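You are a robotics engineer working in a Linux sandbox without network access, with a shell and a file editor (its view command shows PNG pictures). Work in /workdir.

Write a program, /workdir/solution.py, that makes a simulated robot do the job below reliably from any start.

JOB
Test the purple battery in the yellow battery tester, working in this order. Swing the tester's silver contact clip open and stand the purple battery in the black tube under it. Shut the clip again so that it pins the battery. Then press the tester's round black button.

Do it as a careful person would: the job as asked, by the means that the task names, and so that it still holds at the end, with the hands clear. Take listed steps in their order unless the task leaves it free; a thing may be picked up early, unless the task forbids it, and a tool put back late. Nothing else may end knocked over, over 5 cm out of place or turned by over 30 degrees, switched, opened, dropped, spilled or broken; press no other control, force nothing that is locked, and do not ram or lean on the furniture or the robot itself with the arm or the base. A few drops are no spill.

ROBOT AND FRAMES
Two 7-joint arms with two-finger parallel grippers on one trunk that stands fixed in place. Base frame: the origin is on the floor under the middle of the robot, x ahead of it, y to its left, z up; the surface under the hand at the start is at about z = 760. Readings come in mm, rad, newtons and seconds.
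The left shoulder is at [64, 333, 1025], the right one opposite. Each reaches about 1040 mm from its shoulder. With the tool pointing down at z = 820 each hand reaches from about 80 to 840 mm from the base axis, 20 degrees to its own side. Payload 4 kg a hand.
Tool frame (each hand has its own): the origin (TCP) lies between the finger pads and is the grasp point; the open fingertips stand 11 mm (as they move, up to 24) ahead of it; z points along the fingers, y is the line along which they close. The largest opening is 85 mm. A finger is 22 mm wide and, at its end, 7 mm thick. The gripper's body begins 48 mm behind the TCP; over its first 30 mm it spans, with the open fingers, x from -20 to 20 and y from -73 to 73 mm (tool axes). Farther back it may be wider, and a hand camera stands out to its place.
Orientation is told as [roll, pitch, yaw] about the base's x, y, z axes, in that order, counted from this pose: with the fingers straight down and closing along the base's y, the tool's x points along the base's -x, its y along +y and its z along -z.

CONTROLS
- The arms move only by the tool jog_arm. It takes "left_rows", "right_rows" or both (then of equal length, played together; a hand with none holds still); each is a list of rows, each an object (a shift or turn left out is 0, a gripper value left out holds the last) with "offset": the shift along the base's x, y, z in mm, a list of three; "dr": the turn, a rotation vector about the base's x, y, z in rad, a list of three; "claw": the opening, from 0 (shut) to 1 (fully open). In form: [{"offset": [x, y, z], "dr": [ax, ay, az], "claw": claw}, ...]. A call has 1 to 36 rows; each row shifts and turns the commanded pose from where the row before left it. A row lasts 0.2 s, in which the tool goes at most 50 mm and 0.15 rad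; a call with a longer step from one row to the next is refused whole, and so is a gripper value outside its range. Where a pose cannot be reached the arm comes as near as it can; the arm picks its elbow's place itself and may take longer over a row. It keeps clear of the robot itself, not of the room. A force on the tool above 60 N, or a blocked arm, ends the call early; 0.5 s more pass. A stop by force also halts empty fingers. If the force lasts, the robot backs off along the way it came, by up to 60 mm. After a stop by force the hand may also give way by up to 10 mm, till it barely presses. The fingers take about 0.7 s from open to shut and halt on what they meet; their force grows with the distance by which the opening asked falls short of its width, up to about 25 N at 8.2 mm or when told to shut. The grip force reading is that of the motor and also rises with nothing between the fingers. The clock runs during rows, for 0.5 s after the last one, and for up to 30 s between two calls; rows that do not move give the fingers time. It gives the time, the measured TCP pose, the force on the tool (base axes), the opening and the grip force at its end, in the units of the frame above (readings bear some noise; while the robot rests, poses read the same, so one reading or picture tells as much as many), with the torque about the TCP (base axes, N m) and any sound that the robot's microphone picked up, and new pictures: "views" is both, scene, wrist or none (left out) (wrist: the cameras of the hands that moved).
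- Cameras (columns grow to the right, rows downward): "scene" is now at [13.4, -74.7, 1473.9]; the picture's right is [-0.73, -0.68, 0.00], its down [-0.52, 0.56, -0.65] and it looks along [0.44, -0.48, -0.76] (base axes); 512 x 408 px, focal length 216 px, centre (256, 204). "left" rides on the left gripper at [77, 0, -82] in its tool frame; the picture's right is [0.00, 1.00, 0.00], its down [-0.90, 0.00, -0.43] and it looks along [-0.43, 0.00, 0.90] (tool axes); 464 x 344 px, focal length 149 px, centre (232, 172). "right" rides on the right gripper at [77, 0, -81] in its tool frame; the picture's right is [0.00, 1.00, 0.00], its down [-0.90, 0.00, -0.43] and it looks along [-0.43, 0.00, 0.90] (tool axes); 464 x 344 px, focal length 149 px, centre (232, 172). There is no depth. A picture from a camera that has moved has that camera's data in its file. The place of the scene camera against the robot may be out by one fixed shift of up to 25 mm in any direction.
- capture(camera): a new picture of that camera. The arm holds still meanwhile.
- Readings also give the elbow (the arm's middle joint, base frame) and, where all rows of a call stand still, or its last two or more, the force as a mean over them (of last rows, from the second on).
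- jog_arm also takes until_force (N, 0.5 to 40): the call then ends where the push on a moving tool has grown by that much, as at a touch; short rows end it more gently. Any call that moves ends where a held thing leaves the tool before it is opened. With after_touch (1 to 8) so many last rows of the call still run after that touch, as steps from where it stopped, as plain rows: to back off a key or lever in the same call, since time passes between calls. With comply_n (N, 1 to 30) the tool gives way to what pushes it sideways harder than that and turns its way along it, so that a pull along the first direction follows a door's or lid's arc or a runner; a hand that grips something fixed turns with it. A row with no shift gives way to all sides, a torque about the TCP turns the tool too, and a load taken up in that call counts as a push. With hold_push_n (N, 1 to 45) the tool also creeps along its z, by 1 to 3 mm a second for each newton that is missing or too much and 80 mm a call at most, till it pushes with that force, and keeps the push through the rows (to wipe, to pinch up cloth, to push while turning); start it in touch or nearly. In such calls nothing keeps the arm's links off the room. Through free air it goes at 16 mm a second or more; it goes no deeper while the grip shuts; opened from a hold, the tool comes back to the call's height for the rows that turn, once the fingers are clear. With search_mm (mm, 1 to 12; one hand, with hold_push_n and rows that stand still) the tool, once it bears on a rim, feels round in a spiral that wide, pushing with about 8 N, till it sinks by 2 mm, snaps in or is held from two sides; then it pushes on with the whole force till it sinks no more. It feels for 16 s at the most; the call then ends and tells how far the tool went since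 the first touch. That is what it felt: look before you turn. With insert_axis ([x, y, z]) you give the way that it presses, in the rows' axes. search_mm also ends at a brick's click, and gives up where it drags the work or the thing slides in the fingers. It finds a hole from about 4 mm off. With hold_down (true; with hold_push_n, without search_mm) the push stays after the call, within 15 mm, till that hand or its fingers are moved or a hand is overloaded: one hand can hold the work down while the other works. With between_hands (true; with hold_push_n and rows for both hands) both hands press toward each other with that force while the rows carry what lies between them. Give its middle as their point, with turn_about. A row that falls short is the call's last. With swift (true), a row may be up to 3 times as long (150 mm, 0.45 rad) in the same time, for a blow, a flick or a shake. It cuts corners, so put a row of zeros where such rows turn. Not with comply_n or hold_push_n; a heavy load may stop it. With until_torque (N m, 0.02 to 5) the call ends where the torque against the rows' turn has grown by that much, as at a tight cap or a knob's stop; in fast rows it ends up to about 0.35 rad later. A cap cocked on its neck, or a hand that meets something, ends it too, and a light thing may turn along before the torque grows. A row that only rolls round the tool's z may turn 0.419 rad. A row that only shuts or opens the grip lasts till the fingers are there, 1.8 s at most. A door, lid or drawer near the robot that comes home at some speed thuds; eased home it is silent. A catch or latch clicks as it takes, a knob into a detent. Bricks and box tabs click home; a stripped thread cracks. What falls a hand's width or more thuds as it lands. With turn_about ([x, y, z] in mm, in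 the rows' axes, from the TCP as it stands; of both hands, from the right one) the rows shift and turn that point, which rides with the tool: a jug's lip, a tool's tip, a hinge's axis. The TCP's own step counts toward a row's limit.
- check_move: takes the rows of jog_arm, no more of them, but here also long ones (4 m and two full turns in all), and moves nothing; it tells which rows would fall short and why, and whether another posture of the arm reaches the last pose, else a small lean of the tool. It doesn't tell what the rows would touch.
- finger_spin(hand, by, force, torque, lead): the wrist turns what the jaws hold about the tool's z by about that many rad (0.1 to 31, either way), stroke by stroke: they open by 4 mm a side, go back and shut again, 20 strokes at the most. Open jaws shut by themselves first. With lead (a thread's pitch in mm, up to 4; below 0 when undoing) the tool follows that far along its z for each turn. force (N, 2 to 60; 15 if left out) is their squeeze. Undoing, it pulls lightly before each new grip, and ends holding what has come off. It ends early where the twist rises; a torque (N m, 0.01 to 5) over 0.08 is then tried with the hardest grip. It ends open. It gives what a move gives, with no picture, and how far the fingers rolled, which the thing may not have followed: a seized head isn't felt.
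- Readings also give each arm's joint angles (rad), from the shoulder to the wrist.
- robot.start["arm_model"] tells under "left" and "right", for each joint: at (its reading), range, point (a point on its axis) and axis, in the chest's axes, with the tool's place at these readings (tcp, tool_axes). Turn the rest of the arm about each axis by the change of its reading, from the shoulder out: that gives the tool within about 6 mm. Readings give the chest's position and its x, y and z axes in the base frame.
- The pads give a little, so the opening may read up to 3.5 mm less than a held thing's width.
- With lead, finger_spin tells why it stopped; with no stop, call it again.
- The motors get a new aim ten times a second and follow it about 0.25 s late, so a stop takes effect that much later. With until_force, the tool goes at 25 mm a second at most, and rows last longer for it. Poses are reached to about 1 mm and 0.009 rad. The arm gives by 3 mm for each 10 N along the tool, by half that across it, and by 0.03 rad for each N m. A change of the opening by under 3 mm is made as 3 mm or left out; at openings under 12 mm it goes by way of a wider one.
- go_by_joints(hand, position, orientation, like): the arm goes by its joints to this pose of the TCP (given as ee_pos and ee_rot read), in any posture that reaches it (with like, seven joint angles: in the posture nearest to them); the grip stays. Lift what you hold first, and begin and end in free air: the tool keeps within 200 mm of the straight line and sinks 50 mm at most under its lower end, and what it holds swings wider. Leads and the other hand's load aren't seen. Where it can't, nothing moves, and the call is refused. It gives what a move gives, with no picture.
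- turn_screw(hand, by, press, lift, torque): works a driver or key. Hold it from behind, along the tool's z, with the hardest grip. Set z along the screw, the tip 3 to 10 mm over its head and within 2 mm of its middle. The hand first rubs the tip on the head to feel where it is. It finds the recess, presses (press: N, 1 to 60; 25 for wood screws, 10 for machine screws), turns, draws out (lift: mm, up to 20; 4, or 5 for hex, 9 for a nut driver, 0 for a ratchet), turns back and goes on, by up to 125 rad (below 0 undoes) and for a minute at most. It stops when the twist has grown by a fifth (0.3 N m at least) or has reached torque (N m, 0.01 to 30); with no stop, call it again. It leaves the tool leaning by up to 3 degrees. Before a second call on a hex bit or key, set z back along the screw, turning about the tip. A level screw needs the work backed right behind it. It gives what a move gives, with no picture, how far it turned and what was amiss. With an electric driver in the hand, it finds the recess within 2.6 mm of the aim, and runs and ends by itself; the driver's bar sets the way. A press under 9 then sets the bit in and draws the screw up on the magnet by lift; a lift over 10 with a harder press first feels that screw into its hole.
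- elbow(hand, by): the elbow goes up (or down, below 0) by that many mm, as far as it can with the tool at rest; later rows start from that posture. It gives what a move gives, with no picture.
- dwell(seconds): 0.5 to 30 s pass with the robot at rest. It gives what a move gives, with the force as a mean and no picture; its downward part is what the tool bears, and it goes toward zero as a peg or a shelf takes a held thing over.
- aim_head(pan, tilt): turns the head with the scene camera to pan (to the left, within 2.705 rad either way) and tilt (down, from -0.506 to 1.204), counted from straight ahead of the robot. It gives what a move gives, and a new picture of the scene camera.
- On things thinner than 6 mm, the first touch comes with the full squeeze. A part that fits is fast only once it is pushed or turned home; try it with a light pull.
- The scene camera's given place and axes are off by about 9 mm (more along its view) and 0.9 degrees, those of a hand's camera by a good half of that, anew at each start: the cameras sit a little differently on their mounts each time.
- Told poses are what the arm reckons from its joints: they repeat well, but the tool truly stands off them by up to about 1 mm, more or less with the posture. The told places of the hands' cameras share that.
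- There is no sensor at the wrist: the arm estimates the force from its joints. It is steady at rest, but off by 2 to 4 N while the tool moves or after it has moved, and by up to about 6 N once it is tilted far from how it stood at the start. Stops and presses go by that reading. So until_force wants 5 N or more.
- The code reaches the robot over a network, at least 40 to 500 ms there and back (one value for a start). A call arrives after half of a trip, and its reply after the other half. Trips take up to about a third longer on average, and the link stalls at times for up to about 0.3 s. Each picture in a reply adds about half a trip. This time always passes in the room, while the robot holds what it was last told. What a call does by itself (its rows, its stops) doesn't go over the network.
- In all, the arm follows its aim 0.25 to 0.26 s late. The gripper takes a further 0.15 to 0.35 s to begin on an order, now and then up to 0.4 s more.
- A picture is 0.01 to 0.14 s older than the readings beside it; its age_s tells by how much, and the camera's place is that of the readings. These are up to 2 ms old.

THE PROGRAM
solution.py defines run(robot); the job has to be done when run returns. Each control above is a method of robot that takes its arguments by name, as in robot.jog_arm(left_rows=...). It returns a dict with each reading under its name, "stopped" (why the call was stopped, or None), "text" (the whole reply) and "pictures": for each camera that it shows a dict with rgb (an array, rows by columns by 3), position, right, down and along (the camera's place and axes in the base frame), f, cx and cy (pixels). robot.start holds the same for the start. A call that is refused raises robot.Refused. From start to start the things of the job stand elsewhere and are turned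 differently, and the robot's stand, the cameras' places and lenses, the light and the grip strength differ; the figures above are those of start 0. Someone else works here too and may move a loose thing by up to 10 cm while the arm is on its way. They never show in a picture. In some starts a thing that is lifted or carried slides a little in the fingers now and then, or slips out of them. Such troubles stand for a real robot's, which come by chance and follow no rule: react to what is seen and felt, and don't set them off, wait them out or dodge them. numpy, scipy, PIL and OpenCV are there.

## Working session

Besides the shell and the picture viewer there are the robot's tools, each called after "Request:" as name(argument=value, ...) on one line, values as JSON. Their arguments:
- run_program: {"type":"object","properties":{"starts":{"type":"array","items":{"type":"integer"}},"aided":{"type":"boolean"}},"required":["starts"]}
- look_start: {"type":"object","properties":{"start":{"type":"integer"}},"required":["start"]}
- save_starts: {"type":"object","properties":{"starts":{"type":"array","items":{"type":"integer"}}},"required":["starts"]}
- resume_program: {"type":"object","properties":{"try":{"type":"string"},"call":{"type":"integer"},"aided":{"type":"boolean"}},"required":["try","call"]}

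Start 0 reads:
clock: 0.0
left_ee_pos: [376.0, -1.0, 1049.0]
left_ee_rot: [0.0, 0.0, 0.0]
left_ft_force: [0.0, 0.0, 0.0]
left_ft_torque: [0.0, 0.0, 0.0]
left_width: 85.1
left_finger_force: 0.1
left_joint angles: [0.925, 0.361, 0.175, 1.403, -0.063, 1.382, 2.393]
left_elbow: [154.1, 214.0, 1417.9]
right_ee_pos: [446.2, -530.9, 1100.0]
right_ee_rot: [0.0, 0.0, 0.002]
right_ft_force: [0.0, 0.0, 0.0]
right_ft_torque: [0.0, 0.0, 0.0]
right_width: 85.1
right_finger_force: 0.0
right_joint angles: [0.012, 0.328, 0.726, 1.356, -0.216, 1.536, -2.447]
right_elbow: [199.8, -335.1, 1422.1]
chest position: [0.0, -0.0, 1024.9]
chest axes: [[1.0, 0.0004, 0.0], [-0.0004, 1.0, 0.0], [0.0, 0.0, 1.0]]
head pan, tilt: [-0.822, 0.864]
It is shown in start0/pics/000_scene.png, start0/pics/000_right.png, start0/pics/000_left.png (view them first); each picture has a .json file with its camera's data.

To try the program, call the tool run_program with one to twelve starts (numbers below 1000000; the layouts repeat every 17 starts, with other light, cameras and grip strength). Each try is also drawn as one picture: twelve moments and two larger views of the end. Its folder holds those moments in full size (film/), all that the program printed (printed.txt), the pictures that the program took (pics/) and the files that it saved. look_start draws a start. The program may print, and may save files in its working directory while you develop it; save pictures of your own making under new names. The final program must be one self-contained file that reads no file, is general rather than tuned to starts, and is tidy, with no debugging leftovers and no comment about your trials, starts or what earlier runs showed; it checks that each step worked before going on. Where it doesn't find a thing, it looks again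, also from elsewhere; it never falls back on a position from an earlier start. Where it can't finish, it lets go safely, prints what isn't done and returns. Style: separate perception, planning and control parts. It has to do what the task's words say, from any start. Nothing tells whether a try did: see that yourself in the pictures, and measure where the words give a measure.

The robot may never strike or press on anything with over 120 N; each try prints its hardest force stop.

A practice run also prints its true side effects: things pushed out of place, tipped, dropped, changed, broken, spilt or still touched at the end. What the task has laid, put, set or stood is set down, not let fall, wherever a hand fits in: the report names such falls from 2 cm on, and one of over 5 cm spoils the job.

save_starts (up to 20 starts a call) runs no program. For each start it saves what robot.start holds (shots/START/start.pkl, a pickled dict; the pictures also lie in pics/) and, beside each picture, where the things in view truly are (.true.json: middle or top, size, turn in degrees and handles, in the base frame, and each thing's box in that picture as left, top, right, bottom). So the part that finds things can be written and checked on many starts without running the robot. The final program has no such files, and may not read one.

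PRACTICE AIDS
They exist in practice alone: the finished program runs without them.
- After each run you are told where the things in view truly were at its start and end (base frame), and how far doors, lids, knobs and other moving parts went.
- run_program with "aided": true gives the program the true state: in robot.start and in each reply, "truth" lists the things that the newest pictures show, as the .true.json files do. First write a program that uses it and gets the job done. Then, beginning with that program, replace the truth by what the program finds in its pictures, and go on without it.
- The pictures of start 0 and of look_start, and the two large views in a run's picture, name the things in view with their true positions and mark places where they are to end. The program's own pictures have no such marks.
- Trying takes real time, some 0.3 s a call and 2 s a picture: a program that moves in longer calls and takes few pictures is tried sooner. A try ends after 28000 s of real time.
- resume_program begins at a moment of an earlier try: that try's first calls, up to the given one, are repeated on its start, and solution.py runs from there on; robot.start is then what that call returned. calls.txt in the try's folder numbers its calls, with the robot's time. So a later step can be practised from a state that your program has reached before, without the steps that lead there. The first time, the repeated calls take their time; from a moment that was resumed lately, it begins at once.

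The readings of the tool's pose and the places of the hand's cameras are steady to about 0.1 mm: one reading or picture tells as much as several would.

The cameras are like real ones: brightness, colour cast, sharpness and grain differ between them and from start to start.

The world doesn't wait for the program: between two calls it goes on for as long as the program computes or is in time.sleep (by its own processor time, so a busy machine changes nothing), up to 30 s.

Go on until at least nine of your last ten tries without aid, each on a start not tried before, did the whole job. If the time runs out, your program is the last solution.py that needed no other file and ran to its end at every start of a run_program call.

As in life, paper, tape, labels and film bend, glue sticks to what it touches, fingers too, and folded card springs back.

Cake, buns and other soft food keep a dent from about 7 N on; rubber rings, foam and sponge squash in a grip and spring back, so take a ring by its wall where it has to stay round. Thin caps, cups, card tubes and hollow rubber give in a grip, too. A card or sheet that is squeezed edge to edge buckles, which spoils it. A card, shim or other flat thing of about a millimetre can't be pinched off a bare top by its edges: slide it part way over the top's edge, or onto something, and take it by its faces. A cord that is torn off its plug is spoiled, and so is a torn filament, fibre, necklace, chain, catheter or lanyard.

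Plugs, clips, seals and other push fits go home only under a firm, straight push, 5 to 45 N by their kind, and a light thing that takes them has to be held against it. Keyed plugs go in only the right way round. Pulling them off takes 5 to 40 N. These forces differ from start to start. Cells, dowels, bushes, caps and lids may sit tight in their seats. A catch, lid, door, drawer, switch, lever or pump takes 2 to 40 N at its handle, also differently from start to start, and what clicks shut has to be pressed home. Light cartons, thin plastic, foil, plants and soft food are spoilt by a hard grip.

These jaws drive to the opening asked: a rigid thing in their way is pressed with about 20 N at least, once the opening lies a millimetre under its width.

```bash
cd /workdir; ls -laR . | head -50; cat start0/pics/*.json; nproc; python3 -V; pip list 2>/dev/null
```

```text
.:
total 16
drwxr-xr-x  4 agent agent 4096 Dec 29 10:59 .
drwxr-xr-x 22 root  root  4096 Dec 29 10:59 ..
drwxr-xr-x  2 agent agent 4096 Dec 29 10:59 pics
drwxr-xr-x  3 agent agent 4096 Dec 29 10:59 start0

./pics:
total 8
drwxr-xr-x 2 agent agent 4096 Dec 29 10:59 .
drwxr-xr-x 4 agent agent 4096 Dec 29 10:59 ..

./start0:
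total 12
drwxr-xr-x 3 agent agent 4096 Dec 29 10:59 .
drwxr-xr-x 4 agent agent 4096 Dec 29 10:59 ..
drwxr-xr-x 2 agent agent 4096 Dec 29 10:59 pics

./start0/pics:
total 820
drwxr-xr-x 2 agent agent   4096 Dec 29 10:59 .
drwxr-xr-x 3 agent agent   4096 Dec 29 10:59 ..
-rw-r--r-- 1 agent agent    190 Jan  1  1970 000_left.json
-rw-r--r-- 1 agent agent 249343 Jan  1  1970 000_left.png
-rw-r--r-- 1 agent agent    194 Jan  1  1970 000_right.json
-rw-r--r-- 1 agent agent 250343 Jan  1  1970 000_right.png
-rw-r--r-- 1 agent agent    195 Jan  1  1970 000_scene.json
-rw-r--r-- 1 agent agent 314782 Jan  1  1970 000_scene.png
{"position": [299.6, -0.4, 1130.5], "right": [-0.0, 1.0, 0.0005], "down": [0.9026, -0.0002, 0.4306], "along": [0.4306, 0.0005, -0.9026], "f": 148.9, "cx": 232.0, "cy": 172.0, "age_s": 0.044}{"position": [368.9, -531.3, 1182.1], "right": [-0.0021, 1.0, -0.0005], "down": [0.9023, 0.002, 0.4311], "along": [0.4311, 0.0004, -0.9023], "f": 148.9, "cx": 232.0, "cy": 172.0, "age_s": 0.023}{"position": [13.4, -74.7, 1473.9], "right": [-0.7323, -0.681, 0.0], "down": [-0.5178, 0.5568, -0.6494], "along": [0.4423, -0.4756, -0.7604], "f": 215.8, "cx": 256.0, "cy": 204.0, "age_s": 0.018}2
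Python 3.13.15
```

View /workdir/start0/pics/000_scene.png

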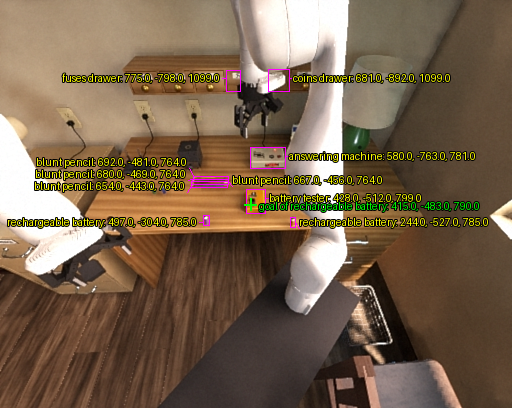

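View /workdir/start0/pics/000_right.png

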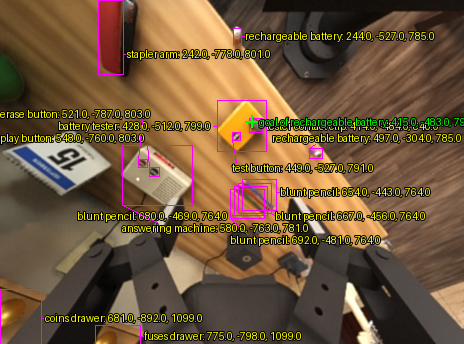

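View /workdir/start0/pics/000_left.png

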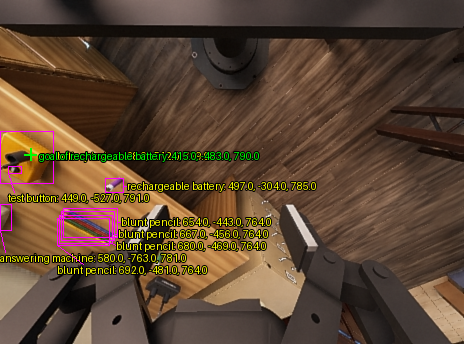

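Request:
save_starts(starts=[0,1,2,3,4,5,6,7,8,9,10,11,12,13,14,15,16])

```text
shots/0: start.pkl, pics/000_scene.true.json, pics/000_right.true.json, pics/000_left.true.json
shots/1: start.pkl, pics/000_scene.true.json, pics/000_right.true.json, pics/000_left.true.json
shots/2: start.pkl, pics/000_scene.true.json, pics/000_right.true.json, pics/000_left.true.json
shots/3: start.pkl, pics/000_scene.true.json, pics/000_right.true.json, pics/000_left.true.json
shots/4: start.pkl, pics/000_scene.true.json, pics/000_right.true.json, pics/000_left.true.json
shots/5: start.pkl, pics/000_scene.true.json, pics/000_right.true.json, pics/000_left.true.json
shots/6: start.pkl, pics/000_scene.true.json, pics/000_right.true.json, pics/000_left.true.json
shots/7: start.pkl, pics/000_scene.true.json, pics/000_right.true.json, pics/000_left.true.json
shots/8: start.pkl, pics/000_scene.true.json, pics/000_right.true.json, pics/000_left.true.json
shots/9: start.pkl, pics/000_scene.true.json, pics/000_right.true.json, pics/000_left.true.json
shots/10: start.pkl, pics/000_scene.true.json, pics/000_right.true.json, pics/000_left.true.json
shots/11: start.pkl, pics/000_scene.true.json, pics/000_right.true.json, pics/000_left.true.json
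shots/12: start.pkl, pics/000_scene.true.json, pics/000_right.true.json, pics/000_left.true.json
shots/13: start.pkl, pics/000_scene.true.json, pics/000_right.true.json, pics/000_left.true.json
shots/14: start.pkl, pics/000_scene.true.json, pics/000_right.true.json, pics/000_left.true.json
shots/15: start.pkl, pics/000_scene.true.json, pics/000_right.true.json, pics/000_left.true.json
shots/16: start.pkl, pics/000_scene.true.json, pics/000_right.true.json, pics/000_left.true.json
```

```bash
cd /workdir; python3 -c "
import numpy, scipy, PIL, cv2
print(numpy.__version__, scipy.__version__, PIL.__version__, cv2.__version__)
try:
  import matplotlib; print(matplotlib.__version__)
except Exception as e: print(e)
"; free -g
```

```text
2.3.5 1.16.1 12.3.0 4.12.0
No module named 'matplotlib'
               total        used        free      shared  buff/cache   available
Mem:               3           0           3           0           0           3
Swap:              0           0           0
```

```bash
cd /workdir; ls shots/0 shots/0/pics; cat shots/0/pics/000_right.true.json; echo; python3 -c "
import pickle
s=pickle.load(open('shots/0/start.pkl','rb'))
for k,v in s.items():
    if k=='pictures':
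        for c,p in v.items(): print(c,{a:(b if a!='rgb' else b.shape) for a,b in p.items()})
    else: print(k,repr(v))
"
```

```text
shots/0:
pics
start.pkl

shots/0/pics:
000_left.json
000_left.png
000_left.true.json
000_right.json
000_right.png
000_right.true.json
000_scene.json
000_scene.png
000_scene.true.json
{"time_s": 0.0, "things": [{"name": "tester contact clip", "centre": [414.0, -484.0, 840.0], "handles": [[405.0, -493.0, 840.0]], "moves": "turns", "axis": [-0.71, 0.71, 0.0], "pivot": [424.0, -474.0, 841.0], "now": -0.0, "shut_open": [0.0, 100.0], "box": [249, 118, 262, 132]}, {"name": "rechargeable battery", "centre": [497.0, -304.0, 785.0], "size": [14.0, 14.0, 50.0], "yaw": 16.0, "tilt": 0, "foot_top_z": [760.0, 810.0], "box": [309, 148, 322, 158]}, {"name": "tester well", "top": [415.0, -483.0, 790.0], "size": [17.0, 17.0], "yaw": -45.0}, {"name": "test button", "centre": [449.0, -527.0, 791.0], "handles": [[449.0, -527.0, 794.0]], "moves": "slides", "axis": [0.0, 0.0, -1.0], "now": -0.0, "shut_open": [0.0, 2.0], "box": [232, 132, 240, 140]}, {"name": "battery tester", "centre": [428.0, -512.0, 799.0], "size": [110.0, 80.0, 78.0], "yaw": -45.0, "tilt": 0, "foot_top_z": [760.0, 838.0], "box": [217, 100, 266, 151]}, {"name": "rechargeable battery", "centre": [244.0, -527.0, 785.0], "size": [14.0, 14.0, 50.0], "yaw": -45.0, "tilt": 0, "foot_top_z": [760.0, 810.0], "box": [233, 28, 241, 45]}, {"name": "play button", "centre": [548.0, -760.0, 803.0], "handles": [[548.0, -760.0, 806.0]], "moves": "slides", "axis": [0.0, 0.0, -1.0], "now": -0.0, "shut_open": [0.0, 2.0], "box": [149, 167, 159, 176]}, {"name": "erase button", "centre": [521.0, -787.0, 803.0], "handles": [[521.0, -787.0, 806.0]], "moves": "slides", "axis": [0.0, 0.0, -1.0], "now": -0.0, "shut_open":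 [0.0, 2.0], "box": [138, 159, 147, 167]}, {"name": "blunt pencil", "centre": [654.0, -443.0, 764.0], "size": [168.0, 7.0, 7.0], "yaw": -135.0, "tilt": 0, "foot_top_z": [760.0, 767.0], "box": [242, 179, 276, 210]}, {"name": "blunt pencil", "centre": [667.0, -456.0, 764.0], "size": [168.0, 7.0, 7.0], "yaw": -135.0, "tilt": 0, "foot_top_z": [760.0, 767.0], "box": [238, 183, 271, 213]}, {"name": "blunt pencil", "centre": [680.0, -469.0, 764.0], "size": [168.0, 7.0, 7.0], "yaw": -135.0, "tilt": 0, "foot_top_z": [760.0, 767.0], "box": [234, 186, 267, 215]}, {"name": "answering machine", "centre": [580.0, -763.0, 781.0], "size": [170.0, 120.0, 42.0], "yaw": -135.0, "tilt": 0, "foot_top_z": [760.0, 802.0], "box": [122, 145, 192, 205]}, {"name": "blunt pencil", "centre": [692.0, -481.0, 764.0], "size": [168.0, 7.0, 7.0], "yaw": -135.0, "tilt": 0, "foot_top_z": [760.0, 767.0], "box": [230, 189, 264, 218]}, {"name": "fuses drawer", "centre": [775.0, -798.0, 1099.0], "handles": [[708.0, -731.0, 1094.0]], "moves": "slides", "axis": [-0.71, 0.71, 0.0], "now": 0.0, "shut_open": [0.0, 125.0], "box": [95, 325, 140, 344]}, {"name": "coins drawer", "centre": [681.0, -892.0, 1099.0], "handles": [[614.0, -825.0, 1094.0]], "moves": "slides", "axis": [-0.71, 0.71, 0.0], "now": 0.0, "shut_open": [0.0, 125.0], "box": [0, 289, 41, 344]}, {"name": "stapler arm", "centre": [242.0, -778.0, 801.0], "handles": [[204.0, -761.0, 816.0]], "moves": "turns", "axis": [-0.42, -0.91, 0.0], "pivot": [294.0, -803.0, 784.0], "now": -0.0, "shut_open": [0.0, 9.0], "box": [98, 0, 123, 74]}]}
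stopped None
text 'clock: 0.0\nleft_ee_pos: [376.0, -1.0, 1049.0]\nleft_ee_rot: [0.0, 0.0, 0.0]\nleft_ft_force: [0.0, 0.0, 0.0]\nleft_ft_torque: [0.0, 0.0, 0.0]\nleft_width: 85.1\nleft_finger_force: 0.1\nleft_joint angles: [0.925, 0.361, 0.175, 1.403, -0.063, 1.382, 2.393]\nleft_elbow: [154.1, 214.0, 1417.9]\nright_ee_pos: [446.2, -530.9, 1100.0]\nright_ee_rot: [0.0, 0.0, 0.002]\nright_ft_force: [0.0, 0.0, 0.0]\nright_ft_torque: [0.0, 0.0, 0.0]\nright_width: 85.1\nright_finger_force: 0.0\nright_joint angles: [0.012, 0.328, 0.726, 1.356, -0.216, 1.536, -2.447]\nright_elbow: [199.8, -335.1, 1422.1]\nchest position: [0.0, -0.0, 1024.9]\nchest axes: [[1.0, 0.0004, 0.0], [-0.0004, 1.0, 0.0], [0.0, 0.0, 1.0]]\nhead pan, tilt: [-0.822, 0.864]'
clock 0.0
left_ee_pos [376.0, -1.0, 1049.0]
left_ee_rot [0.0, 0.0, 0.0]
left_ft_force [0.0, 0.0, 0.0]
left_ft_torque [0.0, 0.0, 0.0]
left_width 85.1
left_finger_force 0.1
left_joint angles [0.925, 0.361, 0.175, 1.403, -0.063, 1.382, 2.393]
left_elbow [154.1, 214.0, 1417.9]
right_ee_pos [446.2, -530.9, 1100.0]
right_ee_rot [0.0, 0.0, 0.002]
right_ft_force [0.0, 0.0, 0.0]
right_ft_torque [0.0, 0.0, 0.0]
right_width 85.1
right_finger_force 0.0
right_joint angles [0.012, 0.328, 0.726, 1.356, -0.216, 1.536, -2.447]
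right_elbow [199.8, -335.1, 1422.1]
chest position [0.0, -0.0, 1024.9]
chest axes [[1.0, 0.0004, 0.0], [-0.0004, 1.0, 0.0], [0.0, 0.0, 1.0]]
head pan, tilt [-0.822, 0.864]
scene {'position': array([  13.4,  -74.7, 1473.9]), 'right': array([-0.7323, -0.681 ,  0.    ]), 'down': array([-0.5178,  0.5568, -0.6494]), 'along': array([ 0.4423, -0.4756, -0.7604]), 'f': 215.8, 'cx': 256.0, 'cy': 204.0, 'age_s': 0.018, 'rgb': (408, 512, 3)}
right {'position': array([ 368.9, -531.3, 1182.1]), 'right': array([-2.1e-03,  1.0e+00, -5.0e-04]), 'down': array([0.9023, 0.002 , 0.4311]), 'along': array([ 4.311e-01,  4.000e-04, -9.023e-01]), 'f': 148.9, 'cx': 232.0, 'cy': 172.0, 'age_s': 0.023, 'rgb': (344, 464, 3)}
left {'position': array([ 2.9960e+02, -4.0000e-01,  1.1305e+03]), 'right': array([-0.e+00,  1.e+00,  5.e-04]), 'down': array([ 9.026e-01, -2.000e-04,  4.306e-01]), 'along': array([ 4.306e-01,  5.000e-04, -9.026e-01]), 'f': 148.9, 'cx': 232.0, 'cy': 172.0, 'age_s': 0.044, 'rgb': (344, 464, 3)}
arm_model {'left': {'at': [0.92468, 0.36128, 0.17506, 1.40342, -0.06231, 1.38282, 2.39267], 'range': [[-3.05433, 3.05433], [-2.19911, 2.19911], [-3.05433, 3.05433], [0.03491, 2.53073], [-3.05433, 3.05433], [-2.04204, 2.04204], [-3.05433, 3.05433]], 'point': [[60.0, 330.0, -128.4], [64.3, 333.2, 0.0], [114.2, 277.7, 196.8], [154.5, 213.7, 393.2], [300.1, 69.7, 353.8], [376.2, -1.3, 333.9], [376.1, -1.3, 166.5]], 'axis': [[0.0, 0.0, -1.0], [0.7984, 0.6021, 0.0], [0.2128, -0.2822, 0.9355], [0.6881, 0.723, 0.0616], [0.7195, -0.6688, -0.1873], [0.6809, 0.7324, 0.0003], [-0.0001, 0.0006, -1.0]], 'slides': [False, False, False, False, False, False, False], 'tcp': [376.0, -1.2, 24.4], 'tool_axes': [[-1.0, 0.0001, 0.0001], [0.0001, 1.0, 0.0006], [-0.0001, 0.0006, -1.0]]}, 'right': {'at': [0.01309, 0.32865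, 0.72641, 1.3563, -0.21607, 1.53572, -2.44643], 'range': [[-3.05433, 3.05433], [-2.19911, 2.19911], [-3.05433, 3.05433], [0.03491, 2.53073], [-3.05433, 3.05433], [-2.04204, 2.04204], [-3.05433, 3.05433]], 'point': [[60.0, -330.0, -128.4], [60.1, -335.4, 0.0], [128.0, -340.9, 199.1], [199.9, -335.2, 396.9], [364.0, -463.5, 388.4], [445.5, -531.1, 384.8], [445.7, -531.0, 217.3]], 'axis': [[0.0, 0.0, 1.0], [-0.0131, 0.9999, 0.0], [-0.3227, -0.0042, -0.9465], [0.6188, 0.7557, -0.2143], [-0.7685, 0.639, 0.0342], [0.6393, 0.7689, 0.0], [-0.0008, 0.0006, 1.0]], 'slides': [False, False, False, False, False, False, False], 'tcp': [445.8, -531.1, 75.3], 'tool_axes': [[-1.0, -0.0016, -0.0008], [-0.0016, 1.0, -0.0006], [0.0008, -0.0006, -1.0]]}}
```

```bash
cd /workdir; mkdir -p tools out; cat > tools/summ.py <<'E'
import pickle,json,sys,glob,os
for n in sorted(int(x) for x in os.listdir('shots')):
    s=pickle.load(open(f'shots/{n}/start.pkl','rb'))
    th={}
    for c in('scene','right','left'):
        for t in json.load(open(f'shots/{n}/pics/000_{c}.true.json'))['things']:
            key=(t['name'],tuple(t.get('centre',t.get('top'))))
            th.setdefault(key,dict(t,cams=''))['cams']+=c[0]
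    print('==',n,'L',s['left_ee_pos'],s['left_ee_rot'],'R',s['right_ee_pos'],s['right_ee_rot'],s['head pan, tilt'],[s[c]['f'] for c in('scene','right','left')])
    for k,t in sorted(th.items()):
        if any(w in k[0] for w in('batter','test')):
            print('   ',{a:b for a,b in t.items() if a not in('box','moves','tilt')})
    print('    others',[(k[0],k[1]) for k in sorted(th) if not any(w in k[0] for w in('batter','test'))])
E
python3 tools/summ.py
```

```text
Traceback (most recent call last):
  File "/workdir/tools/summ.py", line 9, in <module>
    print('==',n,'L',s['left_ee_pos'],s['left_ee_rot'],'R',s['right_ee_pos'],s['right_ee_rot'],s['head pan, tilt'],[s[c]['f'] for c in('scene','right','left')])
                                                                                                                    ~^^^
KeyError: 'scene'
```

```bash
cd /workdir; cat > tools/mont.py <<'E'
import pickle,numpy as np,cv2
for cam in('scene','right','left'):
  for part,rng in enumerate((range(0,9),range(9,17))):
    ims=[]
    for n in rng:
        s=pickle.load(open(f'shots/{n}/start.pkl','rb'))
        im=s[cam]['rgb'][:,:,::-1].copy()
        cv2.putText(im,str(n),(5,20),0,0.7,(0,255,0),2)
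        ims.append(im)
    while len(ims)<9: ims.append(np.zeros_like(ims[0]))
    cv2.imwrite(f'out/m_{cam}{part}.png',np.vstack([np.hstack(ims[i*3:i*3+3]) for i in range(3)]))
E
python3 tools/mont.py
```

```text
Traceback (most recent call last):
  File "/workdir/tools/mont.py", line 7, in <module>
    im=s[cam]['rgb'][:,:,::-1].copy()
       ~^^^^^
KeyError: 'scene'
```

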